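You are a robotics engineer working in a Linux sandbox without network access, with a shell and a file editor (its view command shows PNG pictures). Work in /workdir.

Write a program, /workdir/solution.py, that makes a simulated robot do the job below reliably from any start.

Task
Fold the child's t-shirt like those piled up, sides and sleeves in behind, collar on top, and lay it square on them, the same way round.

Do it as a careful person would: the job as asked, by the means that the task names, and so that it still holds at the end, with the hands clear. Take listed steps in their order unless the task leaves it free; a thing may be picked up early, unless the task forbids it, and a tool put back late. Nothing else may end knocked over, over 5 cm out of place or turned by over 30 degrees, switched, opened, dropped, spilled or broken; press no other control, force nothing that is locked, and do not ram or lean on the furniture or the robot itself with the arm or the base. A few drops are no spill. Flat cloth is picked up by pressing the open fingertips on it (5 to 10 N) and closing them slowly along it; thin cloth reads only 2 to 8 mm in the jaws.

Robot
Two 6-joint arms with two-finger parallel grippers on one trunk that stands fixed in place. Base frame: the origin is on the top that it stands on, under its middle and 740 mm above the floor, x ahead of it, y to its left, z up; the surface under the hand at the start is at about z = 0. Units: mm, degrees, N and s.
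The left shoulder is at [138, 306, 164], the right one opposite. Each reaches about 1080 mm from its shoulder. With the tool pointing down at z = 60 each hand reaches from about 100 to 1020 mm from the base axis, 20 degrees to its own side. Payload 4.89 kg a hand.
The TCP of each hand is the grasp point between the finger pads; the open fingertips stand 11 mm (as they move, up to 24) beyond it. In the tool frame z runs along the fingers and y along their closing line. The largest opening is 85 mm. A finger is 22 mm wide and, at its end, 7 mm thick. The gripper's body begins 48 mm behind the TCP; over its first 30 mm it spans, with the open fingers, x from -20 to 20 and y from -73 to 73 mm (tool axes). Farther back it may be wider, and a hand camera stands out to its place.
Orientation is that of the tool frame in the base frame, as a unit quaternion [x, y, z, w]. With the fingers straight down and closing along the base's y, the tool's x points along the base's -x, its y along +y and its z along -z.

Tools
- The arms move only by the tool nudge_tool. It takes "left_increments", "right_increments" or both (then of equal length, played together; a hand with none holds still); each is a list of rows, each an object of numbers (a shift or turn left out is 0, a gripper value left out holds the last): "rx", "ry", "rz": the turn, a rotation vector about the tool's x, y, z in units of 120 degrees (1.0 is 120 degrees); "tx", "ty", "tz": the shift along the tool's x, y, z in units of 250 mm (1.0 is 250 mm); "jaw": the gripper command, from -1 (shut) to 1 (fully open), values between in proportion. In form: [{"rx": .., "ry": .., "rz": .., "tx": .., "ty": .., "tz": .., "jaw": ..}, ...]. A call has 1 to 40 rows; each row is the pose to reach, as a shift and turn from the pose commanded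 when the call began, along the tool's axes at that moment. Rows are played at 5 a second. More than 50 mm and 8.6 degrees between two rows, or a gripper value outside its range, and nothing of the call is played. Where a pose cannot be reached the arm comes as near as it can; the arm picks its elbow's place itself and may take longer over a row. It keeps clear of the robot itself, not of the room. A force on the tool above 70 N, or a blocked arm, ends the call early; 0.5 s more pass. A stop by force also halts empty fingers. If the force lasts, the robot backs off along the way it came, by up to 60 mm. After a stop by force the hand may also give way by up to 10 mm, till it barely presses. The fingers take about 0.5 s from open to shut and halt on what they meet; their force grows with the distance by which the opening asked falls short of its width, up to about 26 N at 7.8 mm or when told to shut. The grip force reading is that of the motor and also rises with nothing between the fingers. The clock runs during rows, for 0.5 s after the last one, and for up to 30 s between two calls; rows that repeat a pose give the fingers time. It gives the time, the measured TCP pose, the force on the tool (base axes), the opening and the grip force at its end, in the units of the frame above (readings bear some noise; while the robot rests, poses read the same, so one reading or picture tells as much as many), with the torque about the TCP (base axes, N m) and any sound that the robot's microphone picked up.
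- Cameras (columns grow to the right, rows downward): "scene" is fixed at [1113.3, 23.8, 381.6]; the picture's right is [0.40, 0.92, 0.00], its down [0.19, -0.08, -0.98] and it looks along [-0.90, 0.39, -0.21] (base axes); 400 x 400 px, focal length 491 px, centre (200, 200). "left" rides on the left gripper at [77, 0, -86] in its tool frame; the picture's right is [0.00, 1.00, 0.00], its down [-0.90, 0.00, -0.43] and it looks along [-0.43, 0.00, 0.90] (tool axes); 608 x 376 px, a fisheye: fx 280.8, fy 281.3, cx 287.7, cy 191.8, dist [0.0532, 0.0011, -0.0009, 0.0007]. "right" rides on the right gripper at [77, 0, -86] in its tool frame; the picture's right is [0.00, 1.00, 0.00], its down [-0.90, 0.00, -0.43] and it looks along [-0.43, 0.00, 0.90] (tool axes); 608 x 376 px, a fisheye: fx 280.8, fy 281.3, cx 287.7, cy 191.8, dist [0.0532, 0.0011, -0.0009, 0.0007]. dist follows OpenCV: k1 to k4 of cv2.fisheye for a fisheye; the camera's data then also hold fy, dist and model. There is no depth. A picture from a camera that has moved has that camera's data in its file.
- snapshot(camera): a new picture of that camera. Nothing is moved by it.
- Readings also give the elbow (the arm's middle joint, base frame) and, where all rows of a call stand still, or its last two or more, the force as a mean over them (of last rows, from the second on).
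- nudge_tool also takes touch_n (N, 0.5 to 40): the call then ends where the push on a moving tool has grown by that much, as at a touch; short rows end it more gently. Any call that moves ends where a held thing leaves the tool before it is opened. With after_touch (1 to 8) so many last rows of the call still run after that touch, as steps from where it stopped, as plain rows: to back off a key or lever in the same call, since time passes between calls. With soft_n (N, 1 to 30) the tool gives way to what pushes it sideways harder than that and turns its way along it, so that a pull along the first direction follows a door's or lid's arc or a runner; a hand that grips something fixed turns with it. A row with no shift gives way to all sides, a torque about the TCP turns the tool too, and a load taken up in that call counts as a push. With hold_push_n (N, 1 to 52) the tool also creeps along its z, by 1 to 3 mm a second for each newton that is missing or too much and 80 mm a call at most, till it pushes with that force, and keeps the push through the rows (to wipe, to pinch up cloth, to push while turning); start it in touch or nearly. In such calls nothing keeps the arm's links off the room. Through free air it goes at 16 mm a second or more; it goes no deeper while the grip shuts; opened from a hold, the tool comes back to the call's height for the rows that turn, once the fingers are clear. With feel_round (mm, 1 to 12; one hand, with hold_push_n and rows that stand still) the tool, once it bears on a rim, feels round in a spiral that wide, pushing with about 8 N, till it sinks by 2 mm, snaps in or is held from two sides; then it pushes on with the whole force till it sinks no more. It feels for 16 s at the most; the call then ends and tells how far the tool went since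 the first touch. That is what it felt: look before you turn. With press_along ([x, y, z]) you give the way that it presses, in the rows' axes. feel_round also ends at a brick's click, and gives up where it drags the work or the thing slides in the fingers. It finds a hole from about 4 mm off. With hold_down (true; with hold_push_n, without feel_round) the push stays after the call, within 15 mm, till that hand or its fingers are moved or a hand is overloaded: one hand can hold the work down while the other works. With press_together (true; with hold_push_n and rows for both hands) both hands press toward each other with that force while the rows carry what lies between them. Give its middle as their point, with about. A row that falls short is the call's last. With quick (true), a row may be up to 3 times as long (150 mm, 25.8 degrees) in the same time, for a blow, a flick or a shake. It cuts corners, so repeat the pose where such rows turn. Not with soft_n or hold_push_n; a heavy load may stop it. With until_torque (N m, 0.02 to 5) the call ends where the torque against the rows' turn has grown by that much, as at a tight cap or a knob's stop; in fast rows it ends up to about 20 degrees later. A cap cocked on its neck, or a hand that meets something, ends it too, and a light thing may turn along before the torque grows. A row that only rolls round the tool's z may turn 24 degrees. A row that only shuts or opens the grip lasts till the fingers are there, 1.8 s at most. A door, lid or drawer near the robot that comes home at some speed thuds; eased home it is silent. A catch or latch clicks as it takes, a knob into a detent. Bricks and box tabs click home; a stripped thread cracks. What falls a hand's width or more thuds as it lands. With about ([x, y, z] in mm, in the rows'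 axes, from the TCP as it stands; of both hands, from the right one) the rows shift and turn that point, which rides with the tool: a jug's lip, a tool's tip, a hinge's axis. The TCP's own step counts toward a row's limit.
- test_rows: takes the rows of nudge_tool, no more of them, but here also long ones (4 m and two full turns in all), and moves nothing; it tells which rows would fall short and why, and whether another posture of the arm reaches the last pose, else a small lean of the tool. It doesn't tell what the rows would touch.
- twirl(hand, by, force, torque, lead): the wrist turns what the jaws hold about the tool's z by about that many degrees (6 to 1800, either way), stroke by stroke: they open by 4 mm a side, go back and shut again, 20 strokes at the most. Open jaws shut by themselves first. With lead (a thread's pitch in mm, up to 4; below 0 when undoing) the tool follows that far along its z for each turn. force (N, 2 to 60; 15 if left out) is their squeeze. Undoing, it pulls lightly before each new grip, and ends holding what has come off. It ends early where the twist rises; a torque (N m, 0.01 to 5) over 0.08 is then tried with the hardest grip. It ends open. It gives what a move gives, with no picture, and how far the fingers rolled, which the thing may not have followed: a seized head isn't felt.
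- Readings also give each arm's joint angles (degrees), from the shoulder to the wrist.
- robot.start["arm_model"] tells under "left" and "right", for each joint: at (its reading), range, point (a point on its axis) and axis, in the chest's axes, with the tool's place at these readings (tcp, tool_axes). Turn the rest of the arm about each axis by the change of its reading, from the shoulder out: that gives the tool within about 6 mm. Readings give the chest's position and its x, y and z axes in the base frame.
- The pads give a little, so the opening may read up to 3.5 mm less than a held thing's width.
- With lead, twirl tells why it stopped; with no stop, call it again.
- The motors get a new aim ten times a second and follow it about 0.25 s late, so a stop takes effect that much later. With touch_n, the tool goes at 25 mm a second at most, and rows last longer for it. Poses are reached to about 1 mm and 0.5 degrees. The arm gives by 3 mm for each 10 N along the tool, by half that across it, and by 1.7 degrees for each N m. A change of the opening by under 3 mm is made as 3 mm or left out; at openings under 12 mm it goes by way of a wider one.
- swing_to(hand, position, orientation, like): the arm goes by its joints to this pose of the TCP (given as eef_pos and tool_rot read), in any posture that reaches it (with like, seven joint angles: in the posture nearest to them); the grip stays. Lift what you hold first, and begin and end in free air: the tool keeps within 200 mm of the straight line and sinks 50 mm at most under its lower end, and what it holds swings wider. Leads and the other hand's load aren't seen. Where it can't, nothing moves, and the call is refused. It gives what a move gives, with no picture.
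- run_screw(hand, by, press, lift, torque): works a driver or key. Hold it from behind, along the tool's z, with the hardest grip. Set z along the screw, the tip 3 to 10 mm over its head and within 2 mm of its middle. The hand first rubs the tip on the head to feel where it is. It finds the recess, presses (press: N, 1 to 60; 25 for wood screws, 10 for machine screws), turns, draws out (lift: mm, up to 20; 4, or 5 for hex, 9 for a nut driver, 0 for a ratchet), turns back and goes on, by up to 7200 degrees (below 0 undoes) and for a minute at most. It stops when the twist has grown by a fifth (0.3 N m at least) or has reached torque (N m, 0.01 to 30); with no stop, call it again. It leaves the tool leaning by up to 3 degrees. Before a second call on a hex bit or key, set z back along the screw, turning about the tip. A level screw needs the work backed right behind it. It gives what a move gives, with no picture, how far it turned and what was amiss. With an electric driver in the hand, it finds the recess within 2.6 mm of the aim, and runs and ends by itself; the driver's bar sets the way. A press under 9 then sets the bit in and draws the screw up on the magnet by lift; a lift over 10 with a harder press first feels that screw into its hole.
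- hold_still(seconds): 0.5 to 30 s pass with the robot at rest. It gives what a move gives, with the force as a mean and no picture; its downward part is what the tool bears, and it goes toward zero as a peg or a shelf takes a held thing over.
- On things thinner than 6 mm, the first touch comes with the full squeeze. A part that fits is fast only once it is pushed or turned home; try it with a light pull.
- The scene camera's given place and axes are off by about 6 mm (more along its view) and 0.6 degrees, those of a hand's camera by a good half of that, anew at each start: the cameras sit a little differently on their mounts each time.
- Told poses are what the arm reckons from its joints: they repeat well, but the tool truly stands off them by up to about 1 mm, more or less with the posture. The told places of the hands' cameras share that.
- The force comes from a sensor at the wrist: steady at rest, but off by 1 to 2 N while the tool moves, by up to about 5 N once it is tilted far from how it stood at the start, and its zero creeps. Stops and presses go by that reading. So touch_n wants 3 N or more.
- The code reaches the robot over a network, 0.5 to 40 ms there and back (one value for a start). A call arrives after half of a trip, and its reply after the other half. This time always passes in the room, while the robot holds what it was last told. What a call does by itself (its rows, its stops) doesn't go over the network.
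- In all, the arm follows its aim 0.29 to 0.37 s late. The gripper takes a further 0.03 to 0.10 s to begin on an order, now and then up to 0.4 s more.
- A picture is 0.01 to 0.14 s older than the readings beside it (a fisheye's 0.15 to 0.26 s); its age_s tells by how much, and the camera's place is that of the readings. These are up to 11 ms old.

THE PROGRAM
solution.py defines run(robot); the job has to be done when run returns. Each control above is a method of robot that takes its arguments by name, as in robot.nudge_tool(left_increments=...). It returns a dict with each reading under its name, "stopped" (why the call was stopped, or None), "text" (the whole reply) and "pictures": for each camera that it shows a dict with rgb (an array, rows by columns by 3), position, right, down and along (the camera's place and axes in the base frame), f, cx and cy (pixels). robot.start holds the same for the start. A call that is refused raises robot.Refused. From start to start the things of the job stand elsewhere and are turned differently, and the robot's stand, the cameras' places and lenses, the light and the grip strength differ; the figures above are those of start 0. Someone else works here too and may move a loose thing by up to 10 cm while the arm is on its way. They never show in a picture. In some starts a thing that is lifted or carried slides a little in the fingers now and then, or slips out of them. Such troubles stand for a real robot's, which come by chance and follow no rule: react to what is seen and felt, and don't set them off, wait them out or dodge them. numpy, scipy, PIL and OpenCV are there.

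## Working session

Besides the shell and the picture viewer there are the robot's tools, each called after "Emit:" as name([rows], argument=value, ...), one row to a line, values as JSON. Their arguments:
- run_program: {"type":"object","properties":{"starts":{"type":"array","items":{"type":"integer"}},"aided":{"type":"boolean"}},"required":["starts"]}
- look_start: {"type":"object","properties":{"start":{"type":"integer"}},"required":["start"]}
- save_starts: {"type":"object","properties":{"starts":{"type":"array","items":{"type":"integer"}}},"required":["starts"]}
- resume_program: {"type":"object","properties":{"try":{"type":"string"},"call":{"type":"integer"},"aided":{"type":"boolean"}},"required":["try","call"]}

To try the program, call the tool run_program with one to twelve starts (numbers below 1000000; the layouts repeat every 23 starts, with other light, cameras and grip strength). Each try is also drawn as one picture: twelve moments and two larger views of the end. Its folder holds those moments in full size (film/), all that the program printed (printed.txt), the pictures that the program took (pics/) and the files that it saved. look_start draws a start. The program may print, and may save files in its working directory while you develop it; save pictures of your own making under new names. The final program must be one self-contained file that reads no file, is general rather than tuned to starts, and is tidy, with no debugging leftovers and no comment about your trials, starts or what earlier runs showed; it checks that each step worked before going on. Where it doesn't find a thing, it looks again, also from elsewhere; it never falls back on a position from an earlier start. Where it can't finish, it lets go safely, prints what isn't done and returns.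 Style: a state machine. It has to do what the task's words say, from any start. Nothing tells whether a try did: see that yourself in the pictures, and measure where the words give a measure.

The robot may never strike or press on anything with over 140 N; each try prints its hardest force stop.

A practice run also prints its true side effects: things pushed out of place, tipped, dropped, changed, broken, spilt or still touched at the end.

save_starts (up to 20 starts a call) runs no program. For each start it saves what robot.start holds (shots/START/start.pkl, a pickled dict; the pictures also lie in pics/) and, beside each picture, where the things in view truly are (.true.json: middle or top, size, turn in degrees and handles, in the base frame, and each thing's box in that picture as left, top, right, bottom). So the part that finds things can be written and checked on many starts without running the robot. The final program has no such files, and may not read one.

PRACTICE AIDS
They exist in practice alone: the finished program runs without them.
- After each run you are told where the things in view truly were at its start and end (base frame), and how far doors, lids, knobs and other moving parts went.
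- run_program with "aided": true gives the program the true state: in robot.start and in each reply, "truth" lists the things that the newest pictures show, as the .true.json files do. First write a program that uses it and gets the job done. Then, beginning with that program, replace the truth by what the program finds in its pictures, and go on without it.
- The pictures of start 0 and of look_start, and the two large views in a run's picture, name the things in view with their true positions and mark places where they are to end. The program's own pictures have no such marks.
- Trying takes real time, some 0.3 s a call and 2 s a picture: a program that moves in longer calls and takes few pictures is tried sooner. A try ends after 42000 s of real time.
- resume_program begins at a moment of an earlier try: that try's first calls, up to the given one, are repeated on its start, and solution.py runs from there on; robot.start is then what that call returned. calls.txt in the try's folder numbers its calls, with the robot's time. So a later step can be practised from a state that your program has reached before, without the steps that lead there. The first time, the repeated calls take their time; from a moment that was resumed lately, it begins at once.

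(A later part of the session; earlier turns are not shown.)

```bash
cd /workdir; ls; ls dev src; wc -l src/*; cat dev/mk.sh; cat src/10_head.py src/20_arms.py
```

```text
dev
pics
runs
shots
solution.py
src
start0
view
dev:
b1.py
base.py
e1.py
e2.py
e3.py
e4.py
film.py
hooks.py
hooks_tail.py
m1.txt
m2.txt
mk.sh
mock.py
overview.py
reach.py
src_009
t1.py
t10.py
t11.py
t12.py
t13.py
t2.py
t3.py
t4.py
t5.py
t6.py
t7.py
t8.py
t9.py
v.py
x1.py
x2.py

src:
10_head.py
20_arms.py
30_camera.py
40_scene.py
50_shirt.py
60_plan.py
70_hands.py
80_job.py
   74 src/10_head.py
  206 src/20_arms.py
  120 src/30_camera.py
  124 src/40_scene.py
  132 src/50_shirt.py
  288 src/60_plan.py
   56 src/70_hands.py
  331 src/80_job.py
 1331 total
#!/bin/bash
cd /workdir; cat src/*.py "$@" > solution.py
"""Spread out a crumpled t-shirt, fold it like those on the pile and lay it on them.

Lengths are in mm and angles in degrees, in the robot's base frame.  The pose of a hand
is [x, y, z, yaw, lean_x, lean_y]: the place of the shut fingertips, the turn about the
vertical, and how far the top of the hand leans toward x and y.
"""
import collections
import copy
import itertools
import math

import cv2
import numpy as np
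from scipy import ndimage, optimize
from scipy.spatial import cKDTree
from scipy.spatial.transform import Rotation


class Setback(Exception):
    """A step did not work; the state machine looks again and carries on from what it sees."""


class NoRoom(Setback):
    """The arms cannot make a move with the shirt lying as it does."""


# ---------------------------------------------------------------- plane geometry

def length(v):
    return np.linalg.norm(v, axis=-1)


def unit(v):
    v = np.asarray(v, float)
    return v / np.maximum(length(v), 1e-9)[..., None]


def heading(v):
    v = np.asarray(v, float)
    return np.degrees(np.arctan2(v[..., 1], v[..., 0]))


def towards(angle):
    angle = np.radians(angle)
    return np.stack([np.cos(angle), np.sin(angle)], -1)


def wrap(angle, period=360.0):
    return (angle + period / 2) % period - period / 2


def left_of(v):
    v = np.asarray(v, float)
    return np.stack([-v[..., 1], v[..., 0]], -1)


def turned(points, angle):
    points = np.asarray(points, float)
    return points * math.cos(math.radians(angle)) + left_of(points) * math.sin(math.radians(angle))


def at_height(points, z):
    points = np.asarray(points, float)[..., :2]
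    return np.concatenate([points, np.broadcast_to(z, points.shape[:-1])[..., None]], -1)


def resample(polygon, step):
    """Evenly spaced points along a closed outline."""
    closed = np.vstack([polygon, polygon[:1]])
    run = np.concatenate([[0], np.cumsum(length(np.diff(closed, axis=0)))])
    at = np.linspace(0, run[-1], max(int(run[-1] / step), 3), endpoint=False)
    return np.column_stack([np.interp(at, run, closed[:, 0]), np.interp(at, run, closed[:, 1])])


# ---------------------------------------------------------------- the arms

HANDS = ("left", "right")
OTHER = {"left": "right", "right": "left"}
SIDE = {"left": 1, "right": -1}
SHOULDER = {"left": np.array([60.0, 420.0, 164.0]), "right": np.array([60.0, -420.0, 164.0])}
UPPER_ARM, FOREARM, WRIST_OFFSET, WRIST_LINK, HAND_LENGTH = 425.0, 392.0, 134.0, 100.0, 266.0
FINGERTIP = 24.0
OPEN, THINNEST = 85.0, 0.9
ROW_SHIFT, ROW_TURN = 46.0, 8.0
TRAVEL_HEIGHT = 130.0
FINGERS_DOWN = Rotation.from_quat([0, 1, 0, 0])
TRUNK = np.array([[-10, 0, 20, 55], [-10, 0, 85, 65]] + [[-25, 0, z, 30] for z in range(140, 1000, 45)], float)


def pose(place, z, yaw=0.0, lean=(0.0, 0.0)):
    return np.array([place[0], place[1], z, yaw, lean[0], lean[1]], float)


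def raised(hand_pose, z):
    return pose(hand_pose, z, hand_pose[3], hand_pose[4:])


def swing(lean):
    lean = np.asarray(lean, float)
    return Rotation.from_rotvec(at_height(left_of(lean), 0.0), degrees=True)


def orientation(poses):
    yaw = poses[..., 3:4] * np.array([0.0, 0.0, 1.0])
    return swing(poses[..., 4:]) * Rotation.from_rotvec(yaw, degrees=True) * FINGERS_DOWN


def finger_reach(width):
    """How far the fingertips stand beyond the TCP at an opening."""
    return 11.0 + 0.92 * (math.sqrt(57.15 ** 2 - (width / 2 - 4.9) ** 2) - 43.0)


def arm_shape(hand, poses, width=45.0):
    """Spheres (n, k, 4) that cover an arm at these poses, and how far each is within reach."""
    axes = orientation(poses).as_matrix()
    x, y, z = axes[..., 0], axes[..., 1], axes[..., 2]
    tip, shoulder = poses[:, :3], SHOULDER[hand]
    wrist = tip - HAND_LENGTH * z
    radius = length(wrist[:, :2] - shoulder[:2])
    bearing = heading(wrist - shoulder) + SIDE[hand] * np.degrees(
        np.arcsin(WRIST_OFFSET / np.maximum(radius, WRIST_OFFSET)))
    ahead = at_height(towards(bearing), 0.0)
    inward = -SIDE[hand] * at_height(towards(bearing + 90), 0.0)
    link = unit(np.cross(z, -SIDE[hand] * inward))
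    knee = wrist - WRIST_LINK * link
    span = knee - WRIST_OFFSET * inward - shoulder
    out, far = (span * ahead).sum(-1), length(span)
    rise = np.arctan2(span[:, 2], out) + np.arccos(np.clip(
        (far ** 2 + UPPER_ARM ** 2 - FOREARM ** 2) / (2 * far * UPPER_ARM), -1, 1))
    elbow = shoulder + UPPER_ARM * at_height(ahead * np.cos(rise)[:, None], np.sin(rise))
    roll = np.degrees(np.arctan2(-(link * y).sum(-1), -(link * x).sum(-1)))
    roll = poses[:, 3] - bearing + wrap(roll - poses[:, 3] + bearing)
    slack = np.minimum.reduce([UPPER_ARM + FOREARM - 5 - far, far - 140, radius - WRIST_OFFSET - 40,
                               3 * (172 - abs(roll)), 3 * (165 - abs(bearing)), 3 * (68 - length(poses[:, 4:]))])
    rods = [(shoulder - [0, 0, 130] + 0 * tip, shoulder + 0 * tip, 72, 3),
            (shoulder + 70 * inward, shoulder + 145 * inward, 68, 2),
            (shoulder + 138 * inward, elbow + 138 * inward, 58, 7),
            (elbow, shoulder + span, 48, 7),
            (shoulder + span, knee, 46, 3),
            (knee - 15 * link, wrist, 46, 3),
            (wrist - 15 * z, tip - 110 * z, 44, 5),
            (tip - 112 * z + 80 * x, tip - 125 * z + 55 * x, 28, 2),
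            (tip - 72 * z - (width / 2 + 10) * y, tip - 72 * z + (width / 2 + 10) * y, 23, 3),
            (tip - 38 * z - (width / 2 + 4) * y, tip - 38 * z + (width / 2 + 4) * y, 15, 2),
            (tip - 12 * z - width / 2 * y, tip - 12 * z + width / 2 * y, 12, 2)]
    spheres = [np.column_stack([a + (b - a) * part, np.full(len(tip), size)])
               for a, b, size, count in rods for part in np.linspace(0, 1, count)]
    return np.stack(spheres, 1), slack


def gap(first, second):
    """The least distance between two sets of spheres, for each pose."""
    a, b = first[..., :3], np.swapaxes(second[..., :3], -1, -2)
    apart = np.sqrt(abs((a * a).sum(-1)[..., :, None] + (b * b).sum(-2)[..., None, :] - 2 * a @ b))
    return ((apart - second[..., None, :, 3]).min(-1) - first[..., 3]).min(-1)


def own_room(hand, poses, width=45.0):
    """The spheres of one arm and its margin to its limits, to itself, to the trunk and to its fingertips' level."""
    spheres, slack = arm_shape(hand, poses, width)
    to_itself = gap(spheres[:, 22:], spheres[:, :10])
    to_level = (spheres[:, 19:-4, 2] - spheres[:, 19:-4, 3]).min(1) - poses[:, 2] + 8
    return spheres, np.minimum.reduce([slack, to_itself, gap(spheres[:, 5:], TRUNK), to_level])


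def room(paths, width=45.0):
    """The least margin of both arms along paths of equal length."""
    (left, left_room), (right, right_room) = (own_room(h, np.atleast_2d(paths[h]), width) for h in HANDS)
    return min(left_room.min(), right_room.min(), gap(left, right).min())


def parked(hand):
    return pose((400, 520 * SIDE[hand]), 380)


def rows_through(keys, shift=ROW_SHIFT):
    """Split key poses of both hands into rows that the robot accepts; returns rows and key numbers."""
    count = max(len(path) for path in keys.values())
    keys = {h: np.array(list(path) + [path[-1]] * (count - len(path))) for h, path in keys.items()}
    at = []
    for k in range(count - 1):
        steps = [path[k + 1] - path[k] for path in keys.values()]
        needed = max(max((length(s[:3]) + 0.5 * length(s[4:])) / shift, length(s[3:]) * 1.05 / ROW_TURN)
                     for s in steps)
        at.extend(k + np.arange(1, math.ceil(max(needed, 1)) + 1) / math.ceil(max(needed, 1)))
    return {h: np.column_stack([np.interp(at, range(count), c) for c in path.T]) for h, path in keys.items()}


class Arms:
    """Moves both hands through poses and keeps track of what was commanded."""

    def __init__(self, robot):
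        self.robot = robot
        self.reading = robot.start
        self.shut = dict.fromkeys(HANDS, False)
        self.aim = {}
        for hand in HANDS:
            self.aim[hand] = self.measured(hand)

    def measured(self, hand):
        turn = Rotation.from_quat(self.reading[hand + "_tool_rot"])
        along = turn.apply([0, 0, 1])
        lean = -unit(along[:2]) * math.degrees(math.acos(np.clip(-along[2], -1, 1)))
        yaw = heading((swing(lean).inv() * turn).apply([-1, 0, 0]))
        tip = np.array(self.reading[hand + "_eef_pos"]) + FINGERTIP * along
        bearing = heading(tip - SHOULDER[hand])
        near = self.aim[hand][3] if hand in self.aim else bearing
        return pose(tip, tip[2], near + wrap(yaw - near), lean)

    def width(self, hand):
        return self.reading[hand + "_width"]

    def holds(self, hand, least=THINNEST):
        return self.shut[hand] and self.width(hand) > least

    def play(self, rows, jaws=None, **options):
        """Send rows of poses, with an opening (one, or one a row) for some hands; returns why it stopped."""
        count = len(next(iter(rows.values())))
        for first in range(0, count, 40):
            part, call = slice(first, first + 40), {}
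            for hand, poses in rows.items():
                both = np.vstack([self.aim[hand], poses[part]])
                turns = orientation(both)
                tcp = both[:, :3] - turns.apply([0, 0, FINGERTIP])
                steps = np.hstack([turns[0].inv().apply(tcp[1:] - tcp[0]) / 250,
                                   (turns[0].inv() * turns[1:]).as_rotvec(degrees=True) / 120])
                call[hand + "_increments"] = [dict(zip(("tx", "ty", "tz", "rx", "ry", "rz"), step.tolist()))
                                              for step in steps]
                if jaws and hand in jaws:
                    for row, width in zip(call[hand + "_increments"], np.broadcast_to(jaws[hand], count)[part]):
                        row["jaw"] = float(2 * width / OPEN - 1)
                        self.shut[hand] = width == 0
            self.reading = self.robot.nudge_tool(**call, **options)
            stopped = self.reading["stopped"]
            for hand, poses in rows.items():
                self.aim[hand] = poses[part][-1]
                reached = self.measured(hand)
                if length(reached[:3] - self.aim[hand][:3]) > 10:
                    stopped = stopped or "the %s hand fell short" % hand
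            if stopped:
                self.aim.update({hand: self.measured(hand) for hand in rows})
                return stopped
        return None

    def move(self, keys, jaws=None, shift=ROW_SHIFT, **options):
        """Move through key poses in straight lines; any stop that was not asked for is a setback."""
        rows = rows_through({h: [self.aim[h], *path] for h, path in keys.items()}, shift)
        stopped = self.play(rows, jaws, **options)
        if stopped and not ("touch_n" in options and "as was asked" in stopped):
            raise Setback(stopped)
        return bool(stopped)

    def route(self, goals):
        """Key poses that take empty hands to their goals over the cloth and clear of each other."""
        goals = {h: goals.get(h, self.aim[h]) for h in HANDS}
        moving = [h for h in HANDS if length(goals[h] - self.aim[h]) > 1]
        start, end = ({h: raised(p[h], max(p[h][2], TRAVEL_HEIGHT)) if h in moving else p[h] for h in HANDS}
                      for p in (self.aim, goals))
        aside = {h: parked(h) if h in moving else start[h] for h in HANDS}
        detours = [[]] + [[{**start, h: end[h]}] for h in moving]
        detours += [[{**start, h: aside[h]}, {**end, h: aside[h]}] for h in moving] + [[aside]]
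        best = None
        for number, detour in enumerate(detours):
            stops = [start, *detour, end]
            margin = room(rows_through({h: [stop[h] for stop in stops] for h in HANDS}))
            score = min(margin, 20) - number
            if best is None or score > best[0]:
                best = score, stops
            if margin >= 20:
                break
        stops = [self.aim, *best[1], goals]
        stops = [b for a, b in zip(stops, stops[1:]) if any(length(a[h] - b[h]) > 1 for h in HANDS)]
        return {h: [stop[h] for stop in stops] for h in moving}

    def travel(self, goals, jaws=None):
        keys = self.route(goals)
        if keys:
            self.move(keys, jaws)
```

```bash
cd /workdir; cat src/30_camera.py src/40_scene.py src/50_shirt.py
```

```text
# ---------------------------------------------------------------- pictures

class Picture:
    """A picture of a hand camera, with the pixels that show the robot itself marked."""

    def __init__(self, data, hand, poses, widths):
        self.rgb = np.asarray(data["rgb"], np.float32)
        self.place = np.array(data["position"], float)
        self.axes = np.array([data["right"], data["down"], data["along"]], float)
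        self.focal = np.array([data["f"], data.get("fy", data["f"])])
        self.centre = np.array([data["cx"], data["cy"]])
        self.distortion = np.array(data["dist"], float)
        self.clear = np.ones(self.rgb.shape[:2], np.uint8)
        self.hide_fingers(poses[hand], widths[hand])
        self.hide_spheres(TRUNK)
        for arm in HANDS:
            spheres = arm_shape(arm, poses[arm][None], widths[arm])[0][0]
            self.hide_spheres(spheres[:19] if arm == hand else spheres)

    def pixels(self, points):
        ray = (np.asarray(points, float) - self.place) @ self.axes.T
        off_axis = length(ray[..., :2]) + 1e-9
        angle = np.arctan2(off_axis, ray[..., 2])
        bent = angle * np.polyval([*self.distortion[::-1], 1], np.minimum(angle, 1.5) ** 2)
        return self.centre + self.focal * ray[..., :2] * (bent / off_axis)[..., None]

    def hide(self, points):
        cv2.fillConvexPoly(self.clear, cv2.convexHull(self.pixels(points).round().astype(np.int32)), 0)

    def hide_fingers(self, hand_pose, width):
        turn, tip = orientation(hand_pose), finger_reach(width) - FINGERTIP
        boxes = [((-24, 24), (-45, 45), (-100, -72))]
        for side in (-1, 1):
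            inner = side * width / 2
            boxes.append(((-14, 14), (inner - 3 * side, inner + 13 * side), (tip - 45, tip + 3)))
            boxes.append(((-20, 20), (inner - 4 * side, inner + 30 * side), (-80, tip - 44)))
        for box in boxes:
            grid = list(itertools.product(*(np.linspace(a, b, 3) for a, b in box)))
            self.hide(hand_pose[:3] + turn.apply(grid))

    def hide_spheres(self, spheres):
        ring = towards(np.arange(0, 360, 30))
        for sphere in spheres:
            sight = sphere[:3] - self.place
            if unit(sight) @ self.axes[2] > 0.1 and length(sight) > 1.5 * sphere[3]:
                across = unit(np.cross(sight, self.axes[0] + 0.01 * self.axes[1]))
                self.hide(sphere[:3] + (1.15 * sphere[3] + 4) * ring @ [across, np.cross(unit(sight), across)])


class Plan:
    """The table seen from straight above: a square of cells, rows along x and columns along y."""

    def __init__(self, centre, half, cell=2.0):
        self.cell = cell
        self.corner = np.asarray(centre, float)[:2] - half
        self.size = int(2 * half / cell)
        self.points = self.place(np.stack(np.mgrid[:self.size, :self.size], -1))

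    def place(self, cells):
        return self.corner + np.asarray(cells, float) * self.cell

    def cells(self, points):
        return (np.asarray(points, float) - self.corner) / self.cell

    def sample(self, image, points, outside=0.0):
        cells = np.moveaxis(self.cells(np.atleast_2d(points)), -1, 0)
        return ndimage.map_coordinates(np.asarray(image, np.float32), cells, order=1, cval=outside)

    def fill(self, *polygons):
        mask = np.zeros((self.size, self.size), np.uint8)
        for polygon in polygons:
            cv2.fillPoly(mask, [(self.cells(polygon)[:, ::-1] * 8).round().astype(np.int32)], 1, shift=3)
        return mask > 0

    def outline(self, mask):
        contours, _ = cv2.findContours(mask.astype(np.uint8), cv2.RETR_EXTERNAL, cv2.CHAIN_APPROX_NONE)
        return self.place(max(contours, key=cv2.contourArea)[:, 0, ::-1])

    def depth(self, mask):
        """The distance to the edge of a mask: positive inside, negative outside."""
        inside, outside = (cv2.distanceTransform(m.astype(np.uint8), cv2.DIST_L2, 5) for m in (mask, ~mask))
        return np.where(mask, inside - 0.5, 0.5 - outside) * self.cell

    def project(self, picture, z):
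        """What a picture shows at height z: colours, and where nothing hides them."""
        u, v = np.moveaxis(picture.pixels(at_height(self.points, z)).astype(np.float32), -1, 0)
        return (cv2.remap(picture.rgb, u, v, cv2.INTER_LINEAR, borderMode=cv2.BORDER_REPLICATE),
                cv2.remap(picture.clear, u, v, cv2.INTER_NEAREST) > 0)


def disc(radius):
    return cv2.getStructuringElement(cv2.MORPH_ELLIPSE, (2 * int(radius) + 1,) * 2)


def grown(mask, radius):
    return cv2.dilate(mask.astype(np.uint8), disc(radius)) > 0


def opened(mask, radius):
    return cv2.morphologyEx(mask.astype(np.uint8), cv2.MORPH_OPEN, disc(radius)) > 0


def patches(mask, least):
    """The connected parts of a mask that have at least so many cells, largest first."""
    count, labels, stats, _ = cv2.connectedComponentsWithStats(mask.astype(np.uint8))
    return [labels == k for k in sorted(range(1, count), key=lambda k: -stats[k, 4]) if stats[k, 4] >= least]


def colour_masks(rgb):
    """Masks of the cloth as a whole and of the red and the yellow half of the kite printed on its chest."""
    red, green, blue = np.moveaxis(cv2.GaussianBlur(rgb, (0, 0), 0.7), -1, 0)
    total = red + green + blue + 20
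    teal = opened((blue - red > 0.04 * total) & (green - red > 0.02 * total), 1)
    near = grown(teal, 12) & (red > 90)
    reds = opened(near & (red - green > 0.18 * total), 1)
    yellows = opened(near & ~reds & (np.minimum(red, green) - blue > 0.14 * total), 1)
    cloth = cv2.morphologyEx((teal | reds | yellows).astype(np.uint8), cv2.MORPH_CLOSE, disc(2))
    return ndimage.binary_fill_holes(cloth), reds, yellows


# ---------------------------------------------------------------- the table and the pile

def mirrored(half):
    """A whole outline from its right half, which runs from the bottom to the top."""
    half = np.array(half, float)
    return np.vstack([half, half[::-1] * [-1, 1]])


class Frame:
    """Where a shirt-shaped thing lies: its own y points to the collar."""

    def __init__(self, origin, collar):
        self.origin, self.collar = np.array(origin, float), float(wrap(collar))

    def place(self, points):
        return self.origin + turned(points, self.collar - 90)

    def own(self, points):
        return turned(np.asarray(points, float) - self.origin, 90 - self.collar)


PILE_SIZE, PILE_TOP = np.array([180.0, 199.0]), 41.0
PILE_OUTLINE = mirrored([(68, -94), (82, -83), (85, 58), (76, 73), (52, 83), (45, 92), (20, 84), (1, 82)])
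PILE_KITE = np.array([0.0, -10.0])


def find_table(pictures, known):
    """The table's edges as (outward normal, offset): straight edges at z = 0 in two pictures or more."""
    plan, edges = Plan((450, 0), 880, 4.0), []
    for picture in pictures:
        rgb, clear = plan.project(picture, 0.0)
        clear = ~grown(~clear | colour_masks(rgb)[0], 5)
        smooth = cv2.GaussianBlur(np.log(rgb + 15), (0, 0), 1.2)
        dx, dy = np.gradient(smooth, axis=(0, 1))
        xx, yy, xy = (cv2.blur((a * b).sum(-1), (3, 3)) for a, b in ((dx, dx), (dy, dy), (dx, dy)))
        strength = np.sqrt(np.hypot(xx - yy, 2 * xy))
        keep = clear & (strength > 0.012)
        edges.append((plan.points[keep], heading(np.column_stack([(xx - yy)[keep], 2 * xy[keep]])) / 2,
                      np.minimum(strength[keep] / 0.04, 1)))
    offsets = np.arange(-400, 1300, 4.0)
    support = np.zeros((360, len(offsets) - 1))
    for angle in range(360):
        votes = []
        for points, normal, weight in edges:
            along = abs(wrap(normal - angle, 180)) < 10
            votes.append(np.histogram(points[along] @ towards(angle), offsets, weights=weight[along])[0])
        votes = np.sort(ndimage.gaussian_filter1d(np.array(votes), 1, axis=1), axis=0)
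        support[angle] = votes[-2] * (offsets[:-1] > (known @ towards(angle)).max() + 40)
    first = int(np.argmax(support.max(1).reshape(4, 90).sum(0)))
    table = []
    for angle in range(first, 360, 90):
        votes = support[angle]
        peaks = np.nonzero((votes >= max(20, 0.45 * votes.max())) & (votes == ndimage.maximum_filter1d(votes, 9)))[0]
        if len(peaks):
            table.append((towards(angle), offsets[peaks[0]] + 2))
    return table


def table_margin(table, points):
    return np.min([np.full(points.shape[:-1], 1000.0)] + [offset - points @ normal for normal, offset in table], 0)


class Sight:
    """The cloth that a picture shows at a height, laid out on a plan."""

    def __init__(self, picture, centre, half, z):
        self.picture, self.z = picture, z
        self.plan = Plan(centre, half)
        rgb, clear = self.plan.project(picture, z)
        self.cloth, self.reds, self.yellows = (mask & clear for mask in colour_masks(rgb))
        self.clear = ~grown(~clear, 2)
        self.keep(self.cloth)

    def keep(self, mask):
        self.cloth = mask
        self.depth = self.plan.depth(mask)

    def depth_at(self, points):
        return self.plan.sample(self.depth, points, -50)

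    def shows(self, points):
        return self.plan.sample(self.clear, points) > 0.9

    def behind(self, points):
        """Where points in space appear on the plan."""
        eye = self.picture.place
        return eye[:2] + (points[:, :2] - eye[:2]) * ((eye[2] - self.z) / (eye[2] - points[:, 2]))[:, None]

    def kites(self, least=300):
        """The frames of the kite prints with so many mm2 of each half in view; the yellow is on the wearer's right."""
        kites = []
        for patch in patches(grown((self.reds | self.yellows) & self.cloth, 1), 2 * least / self.plan.cell ** 2):
            halves = [self.plan.points[patch & colour] for colour in (self.reds, self.yellows)]
            if min(len(half) for half in halves) * self.plan.cell ** 2 > least:
                red, yellow = (half.mean(0) for half in halves)
                kites.append(Frame((red + yellow) / 2, heading(yellow - red) - 90))
        return kites

    def settle(self, rim, guess, turns=(0,)):
        """Fit the points of a rim to the cloth's edge; returns their frame and the share that matches."""
        def misses(p):
            points = Frame(guess.origin + p[:2], guess.collar + p[2]).place(rim)
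            return self.depth_at(points) * self.shows(points)

        def slopes(p):
            return np.column_stack([misses(p + step) - misses(p - step) for step in 0.5 * np.eye(3)])

        best = min((optimize.least_squares(misses, [0.0, 0.0, turn], slopes, loss="cauchy", f_scale=4,
                                           x_scale=5, max_nfev=25, xtol=1e-3) for turn in turns),
                   key=lambda result: result.cost)
        frame = Frame(guess.origin + best.x[:2], guess.collar + best.x[2])
        return frame, np.mean((abs(best.fun) < 8) & self.shows(frame.place(rim)))


def find_piles(sight):
    """Whatever looks like a folded shirt, as (frame, share of its outline that matches)."""
    found = []
    for kite in sight.kites():
        frame, match = sight.settle(resample(PILE_OUTLINE, 6), Frame(kite.place(-PILE_KITE), kite.collar), (-10, 0, 10))
        if match > 0.4 and length(frame.own(kite.origin) - PILE_KITE) < 25:
            found.append((frame, match))
    return found


# ---------------------------------------------------------------- the shirt

SHIRT_HALF = [(140, 0), (140, 224), (177, 221), (214, 295), (112, 343), (55, 367), (45, 380), (1, 370)]
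SHIRT = mirrored(SHIRT_HALF)
SHIRT_KITE = np.array([0.0, 280.0])
HEM_CORNER, CUFF_CORNER = np.array(SHIRT_HALF[0], float), np.array(SHIRT_HALF[3], float)
FOLD_LINE = 88.0
TUCKED_HALF = [(FOLD_LINE, 0), (FOLD_LINE, 352), *SHIRT_HALF[5:]]


def along(corners, step=6.0):
    """Evenly spaced points along an open line."""
    corners = np.array(corners, float)
    return np.vstack([np.linspace(a, b, max(int(length(b - a) / step), 1), endpoint=False)
                      for a, b in zip(corners, corners[1:])])


class Tip:
    """A place where the cloth's outline sticks out, the way out of the cloth, and how unlike a sewn corner it is."""

    def __init__(self, sight, place, flaw=0.0):
        cloth = sight.plan.points[sight.cloth]
        self.place, self.flaw = np.array(place, float), flaw
        self.outward = unit(self.place - cloth[length(cloth - self.place) < 45].mean(0))


def find_tips(sight):
    """The convex corners of the cloth's outline, those with straight edges at a right angle first."""
    rim = ndimage.gaussian_filter1d(resample(sight.plan.outline(sight.cloth), 2), 0.8, axis=0, mode="wrap")
    before, after = np.roll(rim, 12, 0) - rim, np.roll(rim, -12, 0) - rim
    sharpness = (unit(before) * unit(after)).sum(-1)
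    sharpness[sight.depth_at(rim + 0.3 * (before + after)) < 0] = -1
    peaks = (sharpness > -0.7) & (sharpness == ndimage.maximum_filter1d(sharpness, 21, mode="wrap"))
    tips = []
    for peak in np.nonzero(peaks)[0]:
        edges = [rim[(peak + way * np.arange(4, 28)) % len(rim)] for way in (-1, 1)]
        fits = [np.linalg.svd(edge - edge.mean(0))[1:] for edge in edges]
        crooked = sum(spread[1] for spread, _ in fits) / 5
        tips.append(Tip(sight, rim[peak], crooked + 4 * abs(fits[0][1][0] @ fits[1][1][0])))
    return sorted(tips, key=lambda tip: tip.flaw)


def farthest_tip(sight, near, radius, way):
    """The part of the cloth round a place that lies farthest along a way, or None."""
    cloth = sight.plan.points[sight.cloth]
    cloth = cloth[length(cloth - near) < radius]
    if len(cloth) == 0:
        return None
    reach = cloth @ way
    return Tip(sight, cloth[reach > reach.max() - 3].mean(0))


def find_hem(sight, tips, kite):
    """The shirt's frame, if its hem and the lower ends of its sides lie open; else None."""
    edges = [along([(side * HEM_CORNER[0], 0), (side * HEM_CORNER[0], 130)]) for side in (-1, 1)]
    edges.append(along([-HEM_CORNER, HEM_CORNER]))
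    rim, inside = np.vstack(edges), along([(-100, 40), (-100, 140), (100, 140), (100, 40)], 20)
    found = []
    for first, second in itertools.permutations(tips, 2):
        guess = Frame((first.place + second.place) / 2, heading(second.place - first.place) + 90)
        if 210 < length(second.place - first.place) < 310 and np.median(abs(sight.depth_at(guess.place(rim)))) < 18:
            frame, match = sight.settle(rim, guess)
            least = min(np.mean(abs(sight.depth_at(frame.place(edge))) < 15) for edge in edges)
            agrees = kite is None or length(frame.own(kite.origin) - SHIRT_KITE) < 70
            cornered = np.all(sight.depth_at(frame.place([-HEM_CORNER, HEM_CORNER])) > -35)
            if least > 0.65 and agrees and cornered and np.all(sight.depth_at(frame.place(inside)) > 0):
                found.append((match, frame))
    return max(found, key=lambda f: f[0])[1] if found else None


def find_cuffs(sight, frame):
    """The outer corners of both sleeves, if they stick out about where a shirt in this frame has them; else None."""
    cuffs = []
    for side in (-1, 1):
        way = unit(frame.place((side, 0.45)) - frame.origin)
        tip = farthest_tip(sight, frame.place(CUFF_CORNER * [side, 1]), 80, way)
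        if tip is None or side * frame.own(tip.place)[0] < 165 or sight.depth_at(tip.place + 20 * way) > -12:
            return None
        cuffs.append(tip)
    return cuffs


class Sheet:
    """A face-up shirt with some sides (-1, 1) folded in, and how far its outline is from a smooth one's."""

    def __init__(self, sight, kite, tucked):
        right, left = (np.array(TUCKED_HALF if side in tucked else SHIRT_HALF, float) for side in (1, -1))
        outline = np.vstack([right, left[::-1] * [-1, 1]])
        rim = resample(outline, 6)
        body = rim[(abs(rim[:, 0]) < 100) | (rim[:, 1] < 190)]
        chest, _ = sight.settle(body - SHIRT_KITE, kite, (-6, 6))
        self.frame = Frame(chest.place(-SHIRT_KITE), chest.collar)
        self.lack = np.percentile(-sight.depth_at(self.frame.place(body)), 95)
        self.excess = -sight.plan.depth(sight.plan.fill(self.frame.place(outline)))[sight.cloth].min()
        sleeves = [(side * 155, 265) for side in (-1, 1) if side not in tucked]
        self.sleeves_out = all(sight.depth_at(self.frame.place(sleeve)) > 0 for sleeve in sleeves)
        self.askew = length(chest.origin - kite.origin)

    def is_smooth(self):
        return self.lack < 11 and self.excess < 18 and self.askew < 13 and self.sleeves_out


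class Box:
    """A folded shirt measured by its outline: the frame at the middle of its lower edge, its width and length."""

    def __init__(self, sight, kite):
        rim = resample(sight.plan.outline(sight.cloth), 3)
        normals = heading(np.roll(rim, 3, 0) - np.roll(rim, -3, 0))
        chest = kite
        for window in (45, 25, 12):
            off = wrap(normals - chest.collar, 90)
            straight = (abs(off) < window) & (chest.own(rim)[:, 1] < 45)
            chest = Frame(kite.origin, chest.collar + off[straight].sum() / max(straight.sum(), 1))
        levels = chest.own(sight.plan.points[sight.cloth])
        bottom, top = levels[:, 1].min(), levels[:, 1].max()
        rows = [row for row in (levels[abs(levels[:, 1] - y) < 3, 0] for y in np.linspace(bottom + 25, top - 50, 9))]
        left, right = (np.median([end(row) for row in rows]) for end in (np.min, np.max))
        columns = [levels[abs(levels[:, 0] - x) < 3, 1] for x in np.linspace(left, right, 9)[1:-1]]
        bottom = np.median([column.min() for column in columns])
        self.frame = Frame(chest.place(((left + right) / 2, bottom)), chest.collar)
        self.width, self.length = right - left + 2, top - bottom + 2
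        self.kite = self.frame.own(kite.origin)
        own = self.frame.own(rim)
        beyond = np.maximum(abs(own[:, 0]) - self.width / 2, -own[:, 1])
        self.excess = beyond.max()
        self.lack = np.percentile(-beyond[own[:, 1] < self.length - 55], 90)

    def is_neat(self):
        return (160 < self.width < 200 and 180 < self.length < 217 and abs(self.kite[0]) < 15
                and abs(self.length - self.kite[1] - (SHIRT[:, 1].max() - SHIRT_KITE[1])) < 17
                and self.excess < 14 and self.lack < 14)
```

```bash
cd /workdir; cat src/60_plan.py src/70_hands.py
```

```text
# ---------------------------------------------------------------- planning moves with cloth in the hands

ROOMY, TIGHT = 18.0, 0.0
WORK_CENTRE = np.array([370.0, 0.0])
DRAG = 110.0
RIDGE, FOLD_BITE = 22.0, 34.0
TUNE = dict(height=135.0, back=0.9, line=0.0, z=-1.0, zh=1.0, zs=2.0)
PINCH_WIDTH, STROKE = 45.0, 40.0


class Grip:
    """A pinch: one fingertip stays at the place while the other sweeps the cloth in from outward."""

    def __init__(self, place, outward):
        self.place, self.outward = np.array(place, float), unit(outward)

    @classmethod
    def at_tip(cls, tip):
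        return cls(tip.place - 38 * tip.outward, tip.outward)


class Carry:
    """What one hand does: its grip, the stations (place, height, turn) from there on, and its way off the cloth."""

    def __init__(self, grip, stations, leave, stroke=STROKE):
        self.grip, self.leave, self.stroke = grip, unit(leave), stroke
        yaw = wrap(heading(grip.outward) - 90, 180)
        self.keys = np.array([pose(place, z, yaw + turn) for place, z, turn in [(grip.place, 0, 0), *stations]])
        own = np.eye(len(self.keys))
        self.blend = np.vstack([own[[0, 0]], between(own), own[[-1, -1]]])

    def swept(self, keys):
        """Poses all along the way, from above the grip to above the place where the hand leaves."""
        poses = self.blend @ keys
        poses[:2, :2] += PINCH_WIDTH / 2 * self.grip.outward
        poses[-2:, :2] += self.stroke * self.leave
        poses[[0, -1], 2] += TRAVEL_HEIGHT, 50
        return poses

    def allowed(self, changes):
        """Changes of yaw and lean at the key poses, less what would spoil the pinch."""
        across = at_height(left_of(self.grip.outward), 0.0)[[2, 0, 1]]
        return np.vstack([(changes[0] @ across) * across, changes[1:]])


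def between(keys, count=4):
    at = np.linspace(0, len(keys) - 1, count * (len(keys) - 1) + 1)
    return np.column_stack([np.interp(at, range(len(keys)), column) for column in np.transpose(keys)])


def crowding(left, right):
    """How far two arms, each given as (spheres, margins), are from having ample room at each pose."""
    return sum(np.maximum(ROOMY - margin, 0) ** 2 for margin in (left[1], right[1], gap(left[0], right[0])))


def ways_round(carries):
    """The upright key poses for the ways round that the wrists may take the grips, with their crowding."""
    options = {h: [(None, own_room(h, parked(h)[None]))] for h in HANDS}
    for hand, carry in carries.items():
        turned_keys = [carry.keys + [0, 0, 0, turn, 0, 0] for turn in (0, -180, 180)]
        options[hand] = [(keys, own_room(hand, carry.swept(keys))) for keys in turned_keys]
    ways = []
    for (left_keys, left), (right_keys, right) in itertools.product(*options.values()):
        keys = {h: k for h, k in zip(HANDS, (left_keys, right_keys)) if h in carries}
        twist = sum(abs(k[:, 3]).max() for k in keys.values())
        ways.append((math.sqrt(crowding(left, right).max()) + 0.01 * twist, keys))
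    return sorted(ways, key=lambda way: way[0])


def lean_clear(carries, keys):
    """Lean and turn the hands at their key poses till the arms have room; returns the keys and the merit lost."""
    def leant(x):
        return {h: keys[h] + np.pad(carries[h].allowed(changes), ((0, 0), (3, 0)))
                for h, changes in zip(keys, x.reshape(len(keys), -1, 3))}

    def cost(x):
        arms, nudged = {h: own_room(h, parked(h)[None]) for h in HANDS}, {}
        for hand, path in leant(x).items():
            poses = carries[hand].swept(path)
            arms[hand], *nudged[hand] = (own_room(hand, poses + 0.2 * step) for step in (0, *np.eye(6)[3:]))
        crowded, slopes = crowding(*arms.values()), []
        for hand, carry in carries.items():
            change = [crowding(*{**arms, hand: arm}.values()) - crowded for arm in nudged[hand]]
            slopes.append(carry.allowed(carry.blend.T @ np.transpose(change) / 0.2))
        return crowded.sum() + (weights * x * x).sum(), np.ravel(slopes) + 2 * weights * x

    weights = np.ravel([np.outer([0.08] + [0.01] * (len(k) - 2) + [0.02], [5, 1, 1]) for k in keys.values()])
    paths = leant(optimize.minimize(cost, 0 * weights, jac=True, method="L-BFGS-B", options=dict(maxfun=80, ftol=3e-4)).x)
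    margin = room({h: carries[h].swept(paths[h]) if h in carries else parked(h) for h in HANDS})
    pinch_lean, lean = (max(length(path[part, 4:]).max() for path in paths.values()) for part in (slice(1), slice(None)))
    if margin < TIGHT or pinch_lean > 30:
        return paths, math.inf
    twist = max(abs(paths[h] - keys[h])[:, 3].max() for h in keys)
    return paths, 0.6 * (pinch_lean + twist) + 0.3 * lean + 2 * max(ROOMY - 4 - margin, 0)


class Move:
    """Carries by hand, with the frame that the cloth is laid down in and the merit of doing it that way."""

    def __init__(self, merit, carries, frame=None):
        self.merit, self.carries, self.frame = merit, carries, frame


def best_move(moves, sequel=None, tries=8):
    """The move that keeps most of its merit once the arms' room, now and for its sequel, is counted."""
    likely = []
    for move in sorted(moves, key=lambda move: -move.merit):
        if len(likely) >= tries and move.merit < likely[tries - 1][0]:
            break
        ways = ways_round(move.carries)
        likely += [(move.merit - 0.25 * crowded, move, keys) for crowded, keys in ways[:3] if crowded < ways[0][0] + 25]
        likely.sort(key=lambda option: -option[0])
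    best = -math.inf, None, None
    for number, (hope, move, keys) in enumerate(likely[:3 * tries]):
        if best[1] and (hope < best[0] + 4 or number >= tries):
            break
        keys, loss = lean_clear(move.carries, keys)
        if sequel and move.merit - loss > best[0]:
            loss += sequel(move.frame)
        if move.merit - loss > best[0]:
            best = move.merit - loss, move, keys
    if best[1] is None:
        raise NoRoom("the arms have no room for the move")
    move = best[1]
    move.merit = best[0]
    for hand, carry in move.carries.items():
        carry.keys = best[2][hand]
    return move


def trouble(planner, *arguments):
    """How much merit a later move would lose."""
    try:
        return -planner(*arguments).merit
    except NoRoom:
        return 150.0


def either_way(first, second, frame=None, merit=0.0):
    """Both ways of sharing two carries between the hands, the one with uncrossed arms first."""
    if first.grip.place[1] < second.grip.place[1]:
        first, second = second, first
    return [Move(merit, dict(left=first, right=second), frame),
            Move(merit, dict(left=copy.copy(second), right=copy.copy(first)), frame)]


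def shortlist(merits, frames, each=5):
    """The numbers of the best few frames for each direction, not too close to each other."""
    chosen = []
    for collar in np.unique(frames[:, 2]):
        numbers = np.nonzero((frames[:, 2] == collar) & (merits > merits.max() - 120))[0]
        for _ in range(each):
            if len(numbers):
                chosen.append(numbers[np.argmax(merits[numbers])])
                numbers = numbers[length(frames[numbers, :2] - frames[chosen[-1], :2]) > 45]
    return chosen


class Ground:
    """How much room there is at each place of the table to lay cloth down."""

    def __init__(self, table, pile):
        self.plan = Plan(WORK_CENTRE, 900, 10.0)
        points = self.plan.points
        off_pile = length(np.maximum(abs(pile.own(points)) - PILE_SIZE / 2, 0)) - 25
        shoulders = [length(points - SHOULDER[hand][:2]) for hand in HANDS]
        self.free = np.minimum.reduce([off_pile, np.minimum(*shoulders) - 85, length(points) - 65])
        self.usable = np.minimum.reduce([self.free, table_margin(table, points) + 10, 900 - np.maximum(*shoulders),
                                         points[..., 0] - 40])

    def places(self, shape, trail):
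        """Merits and frames for laying a shape that is dragged in over the points of a trail."""
        origins = np.stack(np.mgrid[100:700:25, -450:451:25], -1).reshape(-1, 2).astype(float)
        merits, frames = [], []
        for collar in range(0, 360, 15):
            body, path = (origins[:, None] + turned(points, collar - 90) for points in (shape, trail))
            margin = np.minimum(self.plan.sample(self.usable, body, -300).min(1), 50)
            margin += 0.5 * np.minimum(self.plan.sample(self.free, path, -300).min(1), 0)
            merits.append(margin - 0.1 * length(body.mean(1) - WORK_CENTRE))
            frames.append(np.column_stack([origins, np.full(len(origins), collar)]))
        return np.concatenate(merits), np.concatenate(frames)


def plan_drawing_out(ground, grip, hands=HANDS):
    """One hand lifts the shirt clear of the table and lays it down in a line."""
    hang = 440.0
    shape = resample(mirrored([(40, -40), (90, 150), (90, hang - 60), (40, hang - 20)]), 45)
    merits, frames = ground.places(shape, np.array([(0, hang + 50)]))
    merits = merits - 25 * abs(np.cos(np.radians(frames[:, 2])))
    moves = []
    for number in shortlist(merits, frames):
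        frame = Frame(frames[number, :2], frames[number, 2])
        leave = -towards(frame.collar)
        turn = float(wrap(heading(leave) - heading(grip.outward)))
        stations = [(grip.place, 300, 0), (frame.place((0, hang)), hang + 30, turn), (frame.origin, 10, turn)]
        for hand in sorted(hands, key=lambda h: length(grip.place - SHOULDER[h][:2])):
            moves.append(Move(merits[number] - 0.03 * abs(turn), {hand: Carry(grip, stations, leave)}, frame))
    return best_move(moves)


def two_handed(merits, frames, across, turns):
    """Ratings for turning a pair of grips by these angles, as (rating, number, index of the left hand's grip)."""
    options = []
    for left in (0, 1):
        before, after = (towards(heading(across) + turn + 180 * (1 - left))[..., 1] for turn in (0, turns))
        rating = merits - 0.05 * abs(turns) - 200 * (np.maximum(-0.2 - after, 0) + max(-0.5 - before, 0))
        options += [(rating[number], number, left) for number in shortlist(rating, frames)]
    return options


def plan_spreading(ground, grips, body, span, shape, flips, sequel=None):
    """Both hands lift the shirt, hold it so far apart and lay it down as a sheet, turned over or not."""
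    middle, across = (grips[0].place + grips[1].place) / 2, grips[1].place - grips[0].place
    if left_of(across) @ (body - middle) < 0:
        grips, across = grips[::-1], -across
    hang = shape[:, 1].max()
    merits, frames = ground.places(resample(shape, 40), along([(-90, hang + 70), (90, hang + 70)], 45))

    def carry(grip, side, frame, flip, turn):
        mirror = np.array([-1 if flip else 1, 1])
        start = frame.place(mirror * [side * length(across) / 2, hang + DRAG])
        halfway = (middle + frame.place((0, hang + DRAG))) / 2 + side * turned(across, turn / 2) / 2
        top, end = (frame.place(mirror * [side * span / 2, y]) for y in (hang + DRAG, 0))
        stations = [(grip.place, 130, 0), (halfway, 0.5 * hang + 120, turn / 2), (start, hang + 50, turn),
                    (top, hang + 20, turn), (end, 8, turn)]
        return Carry(grip, stations, turned(mirror * turned(grip.outward, -heading(across)), frame.collar - 90))

    moves = []
    for flip in flips:
        turns = wrap(frames[:, 2] - 90 + 180 * flip - heading(across))
        for rating, number, left in two_handed(merits, frames, across, turns):
            frame = Frame(frames[number, :2], frames[number, 2])
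            pair = [carry(grip, side, frame, flip, turns[number]) for grip, side in zip(grips, (-1, 1))]
            moves.append(Move(rating, dict(left=pair[left], right=pair[1 - left]), frame))
    return best_move(moves, sequel)


def plan_tucking(shirt, side):
    """Both hands pinch up the fold line, lift it till the sleeve hangs, and lay the shirt down on the flap."""
    outward, line, pair = shirt.place((side, 0)) - shirt.origin, FOLD_LINE + TUNE["line"] - RIDGE, []
    for y, taut in ((16, -1), (336, 1)):
        top, end = (shirt.place((side * x, y + taut)) for x in (line - TUNE["back"] * TUNE["height"], line + 2))
        pair.append(Carry(Grip(shirt.place((side * line, y)), outward), [(top, TUNE["height"], 0), (end, 9, 0)], outward))
    return best_move(either_way(*pair, shirt), tries=4)


class Packet:
    """A shirt that is folded in half, or will be once it is lifted by pinches so far from its fold."""

    def __init__(self, fold, width, size, bite):
        self.fold, self.width, self.size, self.bite = fold, width, size, bite

    def carries(self, target, floor, stroke=STROKE):
        """The two carries that lay the packet down on a floor with its fold at the target's origin."""
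        fold, hang, turn = self.fold, self.size - self.bite, float(wrap(target.collar - self.fold.collar))
        middle = (fold.place((0, self.size)) + target.place((0, self.size + 30))) / 2
        for side in (-1, 1):
            x = side * (self.width / 2 - 16)
            stations = [(fold.place((x, self.bite + 0.9 * hang)), hang + 25, 0),
                        (middle + turned((x, 0), fold.collar - 90 + turn / 2), floor + hang + 30, turn / 2),
                        (target.place((x + side, self.size + 30)), floor + hang + 15, turn),
                        (target.place((x + side, self.bite - 5)), floor + 15, turn)]
            yield Carry(Grip(fold.place((x, self.bite)), -towards(fold.collar)), stations, -towards(target.collar), stroke)

    def at(self, fold):
        return Packet(fold, self.width, self.size, FOLD_BITE)


def plan_stacking(packet, pile):
    """Both hands lay the packet on the pile; where room is short, with less of a stroke as they leave."""
    target = Frame(pile.place((0, -packet.size / 2)), pile.collar)
    return best_move([move for merit, stroke in ((0, STROKE), (-4, 8))
                      for move in either_way(*packet.carries(target, PILE_TOP, stroke), target, merit)], tries=4)


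def plan_readying(ground, packet, pile):
    """Both hands lay the packet on the table, where it can be taken up for the pile."""
    shape = resample(mirrored([(packet.width / 2 + 15, -35), (packet.width / 2 + 15, packet.size + 15)]), 45)
    merits, frames = ground.places(shape, along([(-70, packet.size + 60), (70, packet.size + 60)], 45))
    merits -= 0.15 * abs(wrap(frames[:, 2] - pile.collar)) + 0.02 * length(frames[:, :2] - packet.fold.origin)
    moves = []
    for rating, number, left in two_handed(merits, frames, towards(packet.fold.collar - 90),
                                           wrap(frames[:, 2] - packet.fold.collar)):
        frame = Frame(frames[number, :2], frames[number, 2])
        pair = list(packet.carries(frame, 0.0))
        moves.append(Move(rating, dict(left=pair[left], right=pair[1 - left]), frame))
    return best_move(moves, lambda fold: trouble(plan_stacking, packet.at(fold), pile), tries=5)

# ---------------------------------------------------------------- handling cloth

def opening_rows(key, outward, widths, heights):
    """Poses that keep the inner fingertip where the shut tips of a key pose are while the jaws change."""
    edge, closing, fingers = orientation(key).as_matrix().T
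    closing = closing * np.sign(closing[:2] @ outward)
    return np.array([key + np.r_[fingers * (FINGERTIP - finger_reach(width)) + closing * width / 2
                                 + [0, 0, height + 11 * abs(edge[2])], 0, 0, 0]
                     for width, height in zip(widths, heights)])


class Hands(Arms):
    """The ways in which the hands take cloth, carry it and let it go."""

    def picture(self, hand):
        data = self.robot.snapshot(camera=hand)["pictures"][hand]
        return Picture(data, hand, {h: self.measured(h) for h in HANDS}, {h: self.width(h) for h in HANDS})

    def hover(self, carries):
        goals = {h: parked(h) for h in HANDS}
        for hand, carry in carries.items():
            goals[hand] = opening_rows(carry.keys[0], carry.grip.outward, [PINCH_WIDTH], [TRAVEL_HEIGHT])[0]
        self.travel(goals, dict.fromkeys(carries, PINCH_WIDTH))

    def pinch(self, carries, height):
        """Press the open fingertips on the cloth at this height, draw them shut along it and lift a little."""
        widths = PINCH_WIDTH * np.array([1, 1, 1, 1, 1, 1, 0.75, 0.5, 0.25, 0, 0, 0, 0, 0])
        heights = height + np.array([88, 48, 18, 5, 0.2, 0, 0, 0, 0, 0, 0.1, 0.2, 0.3, 12])
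        rows = {h: opening_rows(c.keys[0], c.grip.outward, widths, heights) for h, c in carries.items()}
        stopped = self.play(rows, dict.fromkeys(carries, widths))
        if stopped:
            raise Setback(stopped)

    def check_grips(self, hands, least=THINNEST):
        for hand in hands:
            if not self.holds(hand, least):
                raise Setback("the %s hand holds too little cloth" % hand)

    def follow(self, carries, first, last=None, **options):
        """Carry the cloth through some of the key poses."""
        stopped = self.move({h: carry.keys[first:last] for h, carry in carries.items()}, **options)
        self.check_grips(carries)
        return stopped

    def let_go(self, carries):
        """Open, and stroke the pinched ridge flat on the way out."""
        rows = {}
        for hand, carry in carries.items():
            low = opening_rows(self.aim[hand], carry.leave, [10, 20, 30, 30], [0, 0, 0, 0.2])
            sweep = [low[-1] + np.r_[carry.leave * carry.stroke * part, up, 0, 0, 0]
                     for part, up in ((0.35, 1), (0.7, 3), (0.95, 20), (1, 50))]
            rows[hand] = np.vstack([low, sweep])
        stopped = self.play(rows, dict.fromkeys(carries, [30] * 8))
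        if stopped:
            raise Setback(stopped)
```

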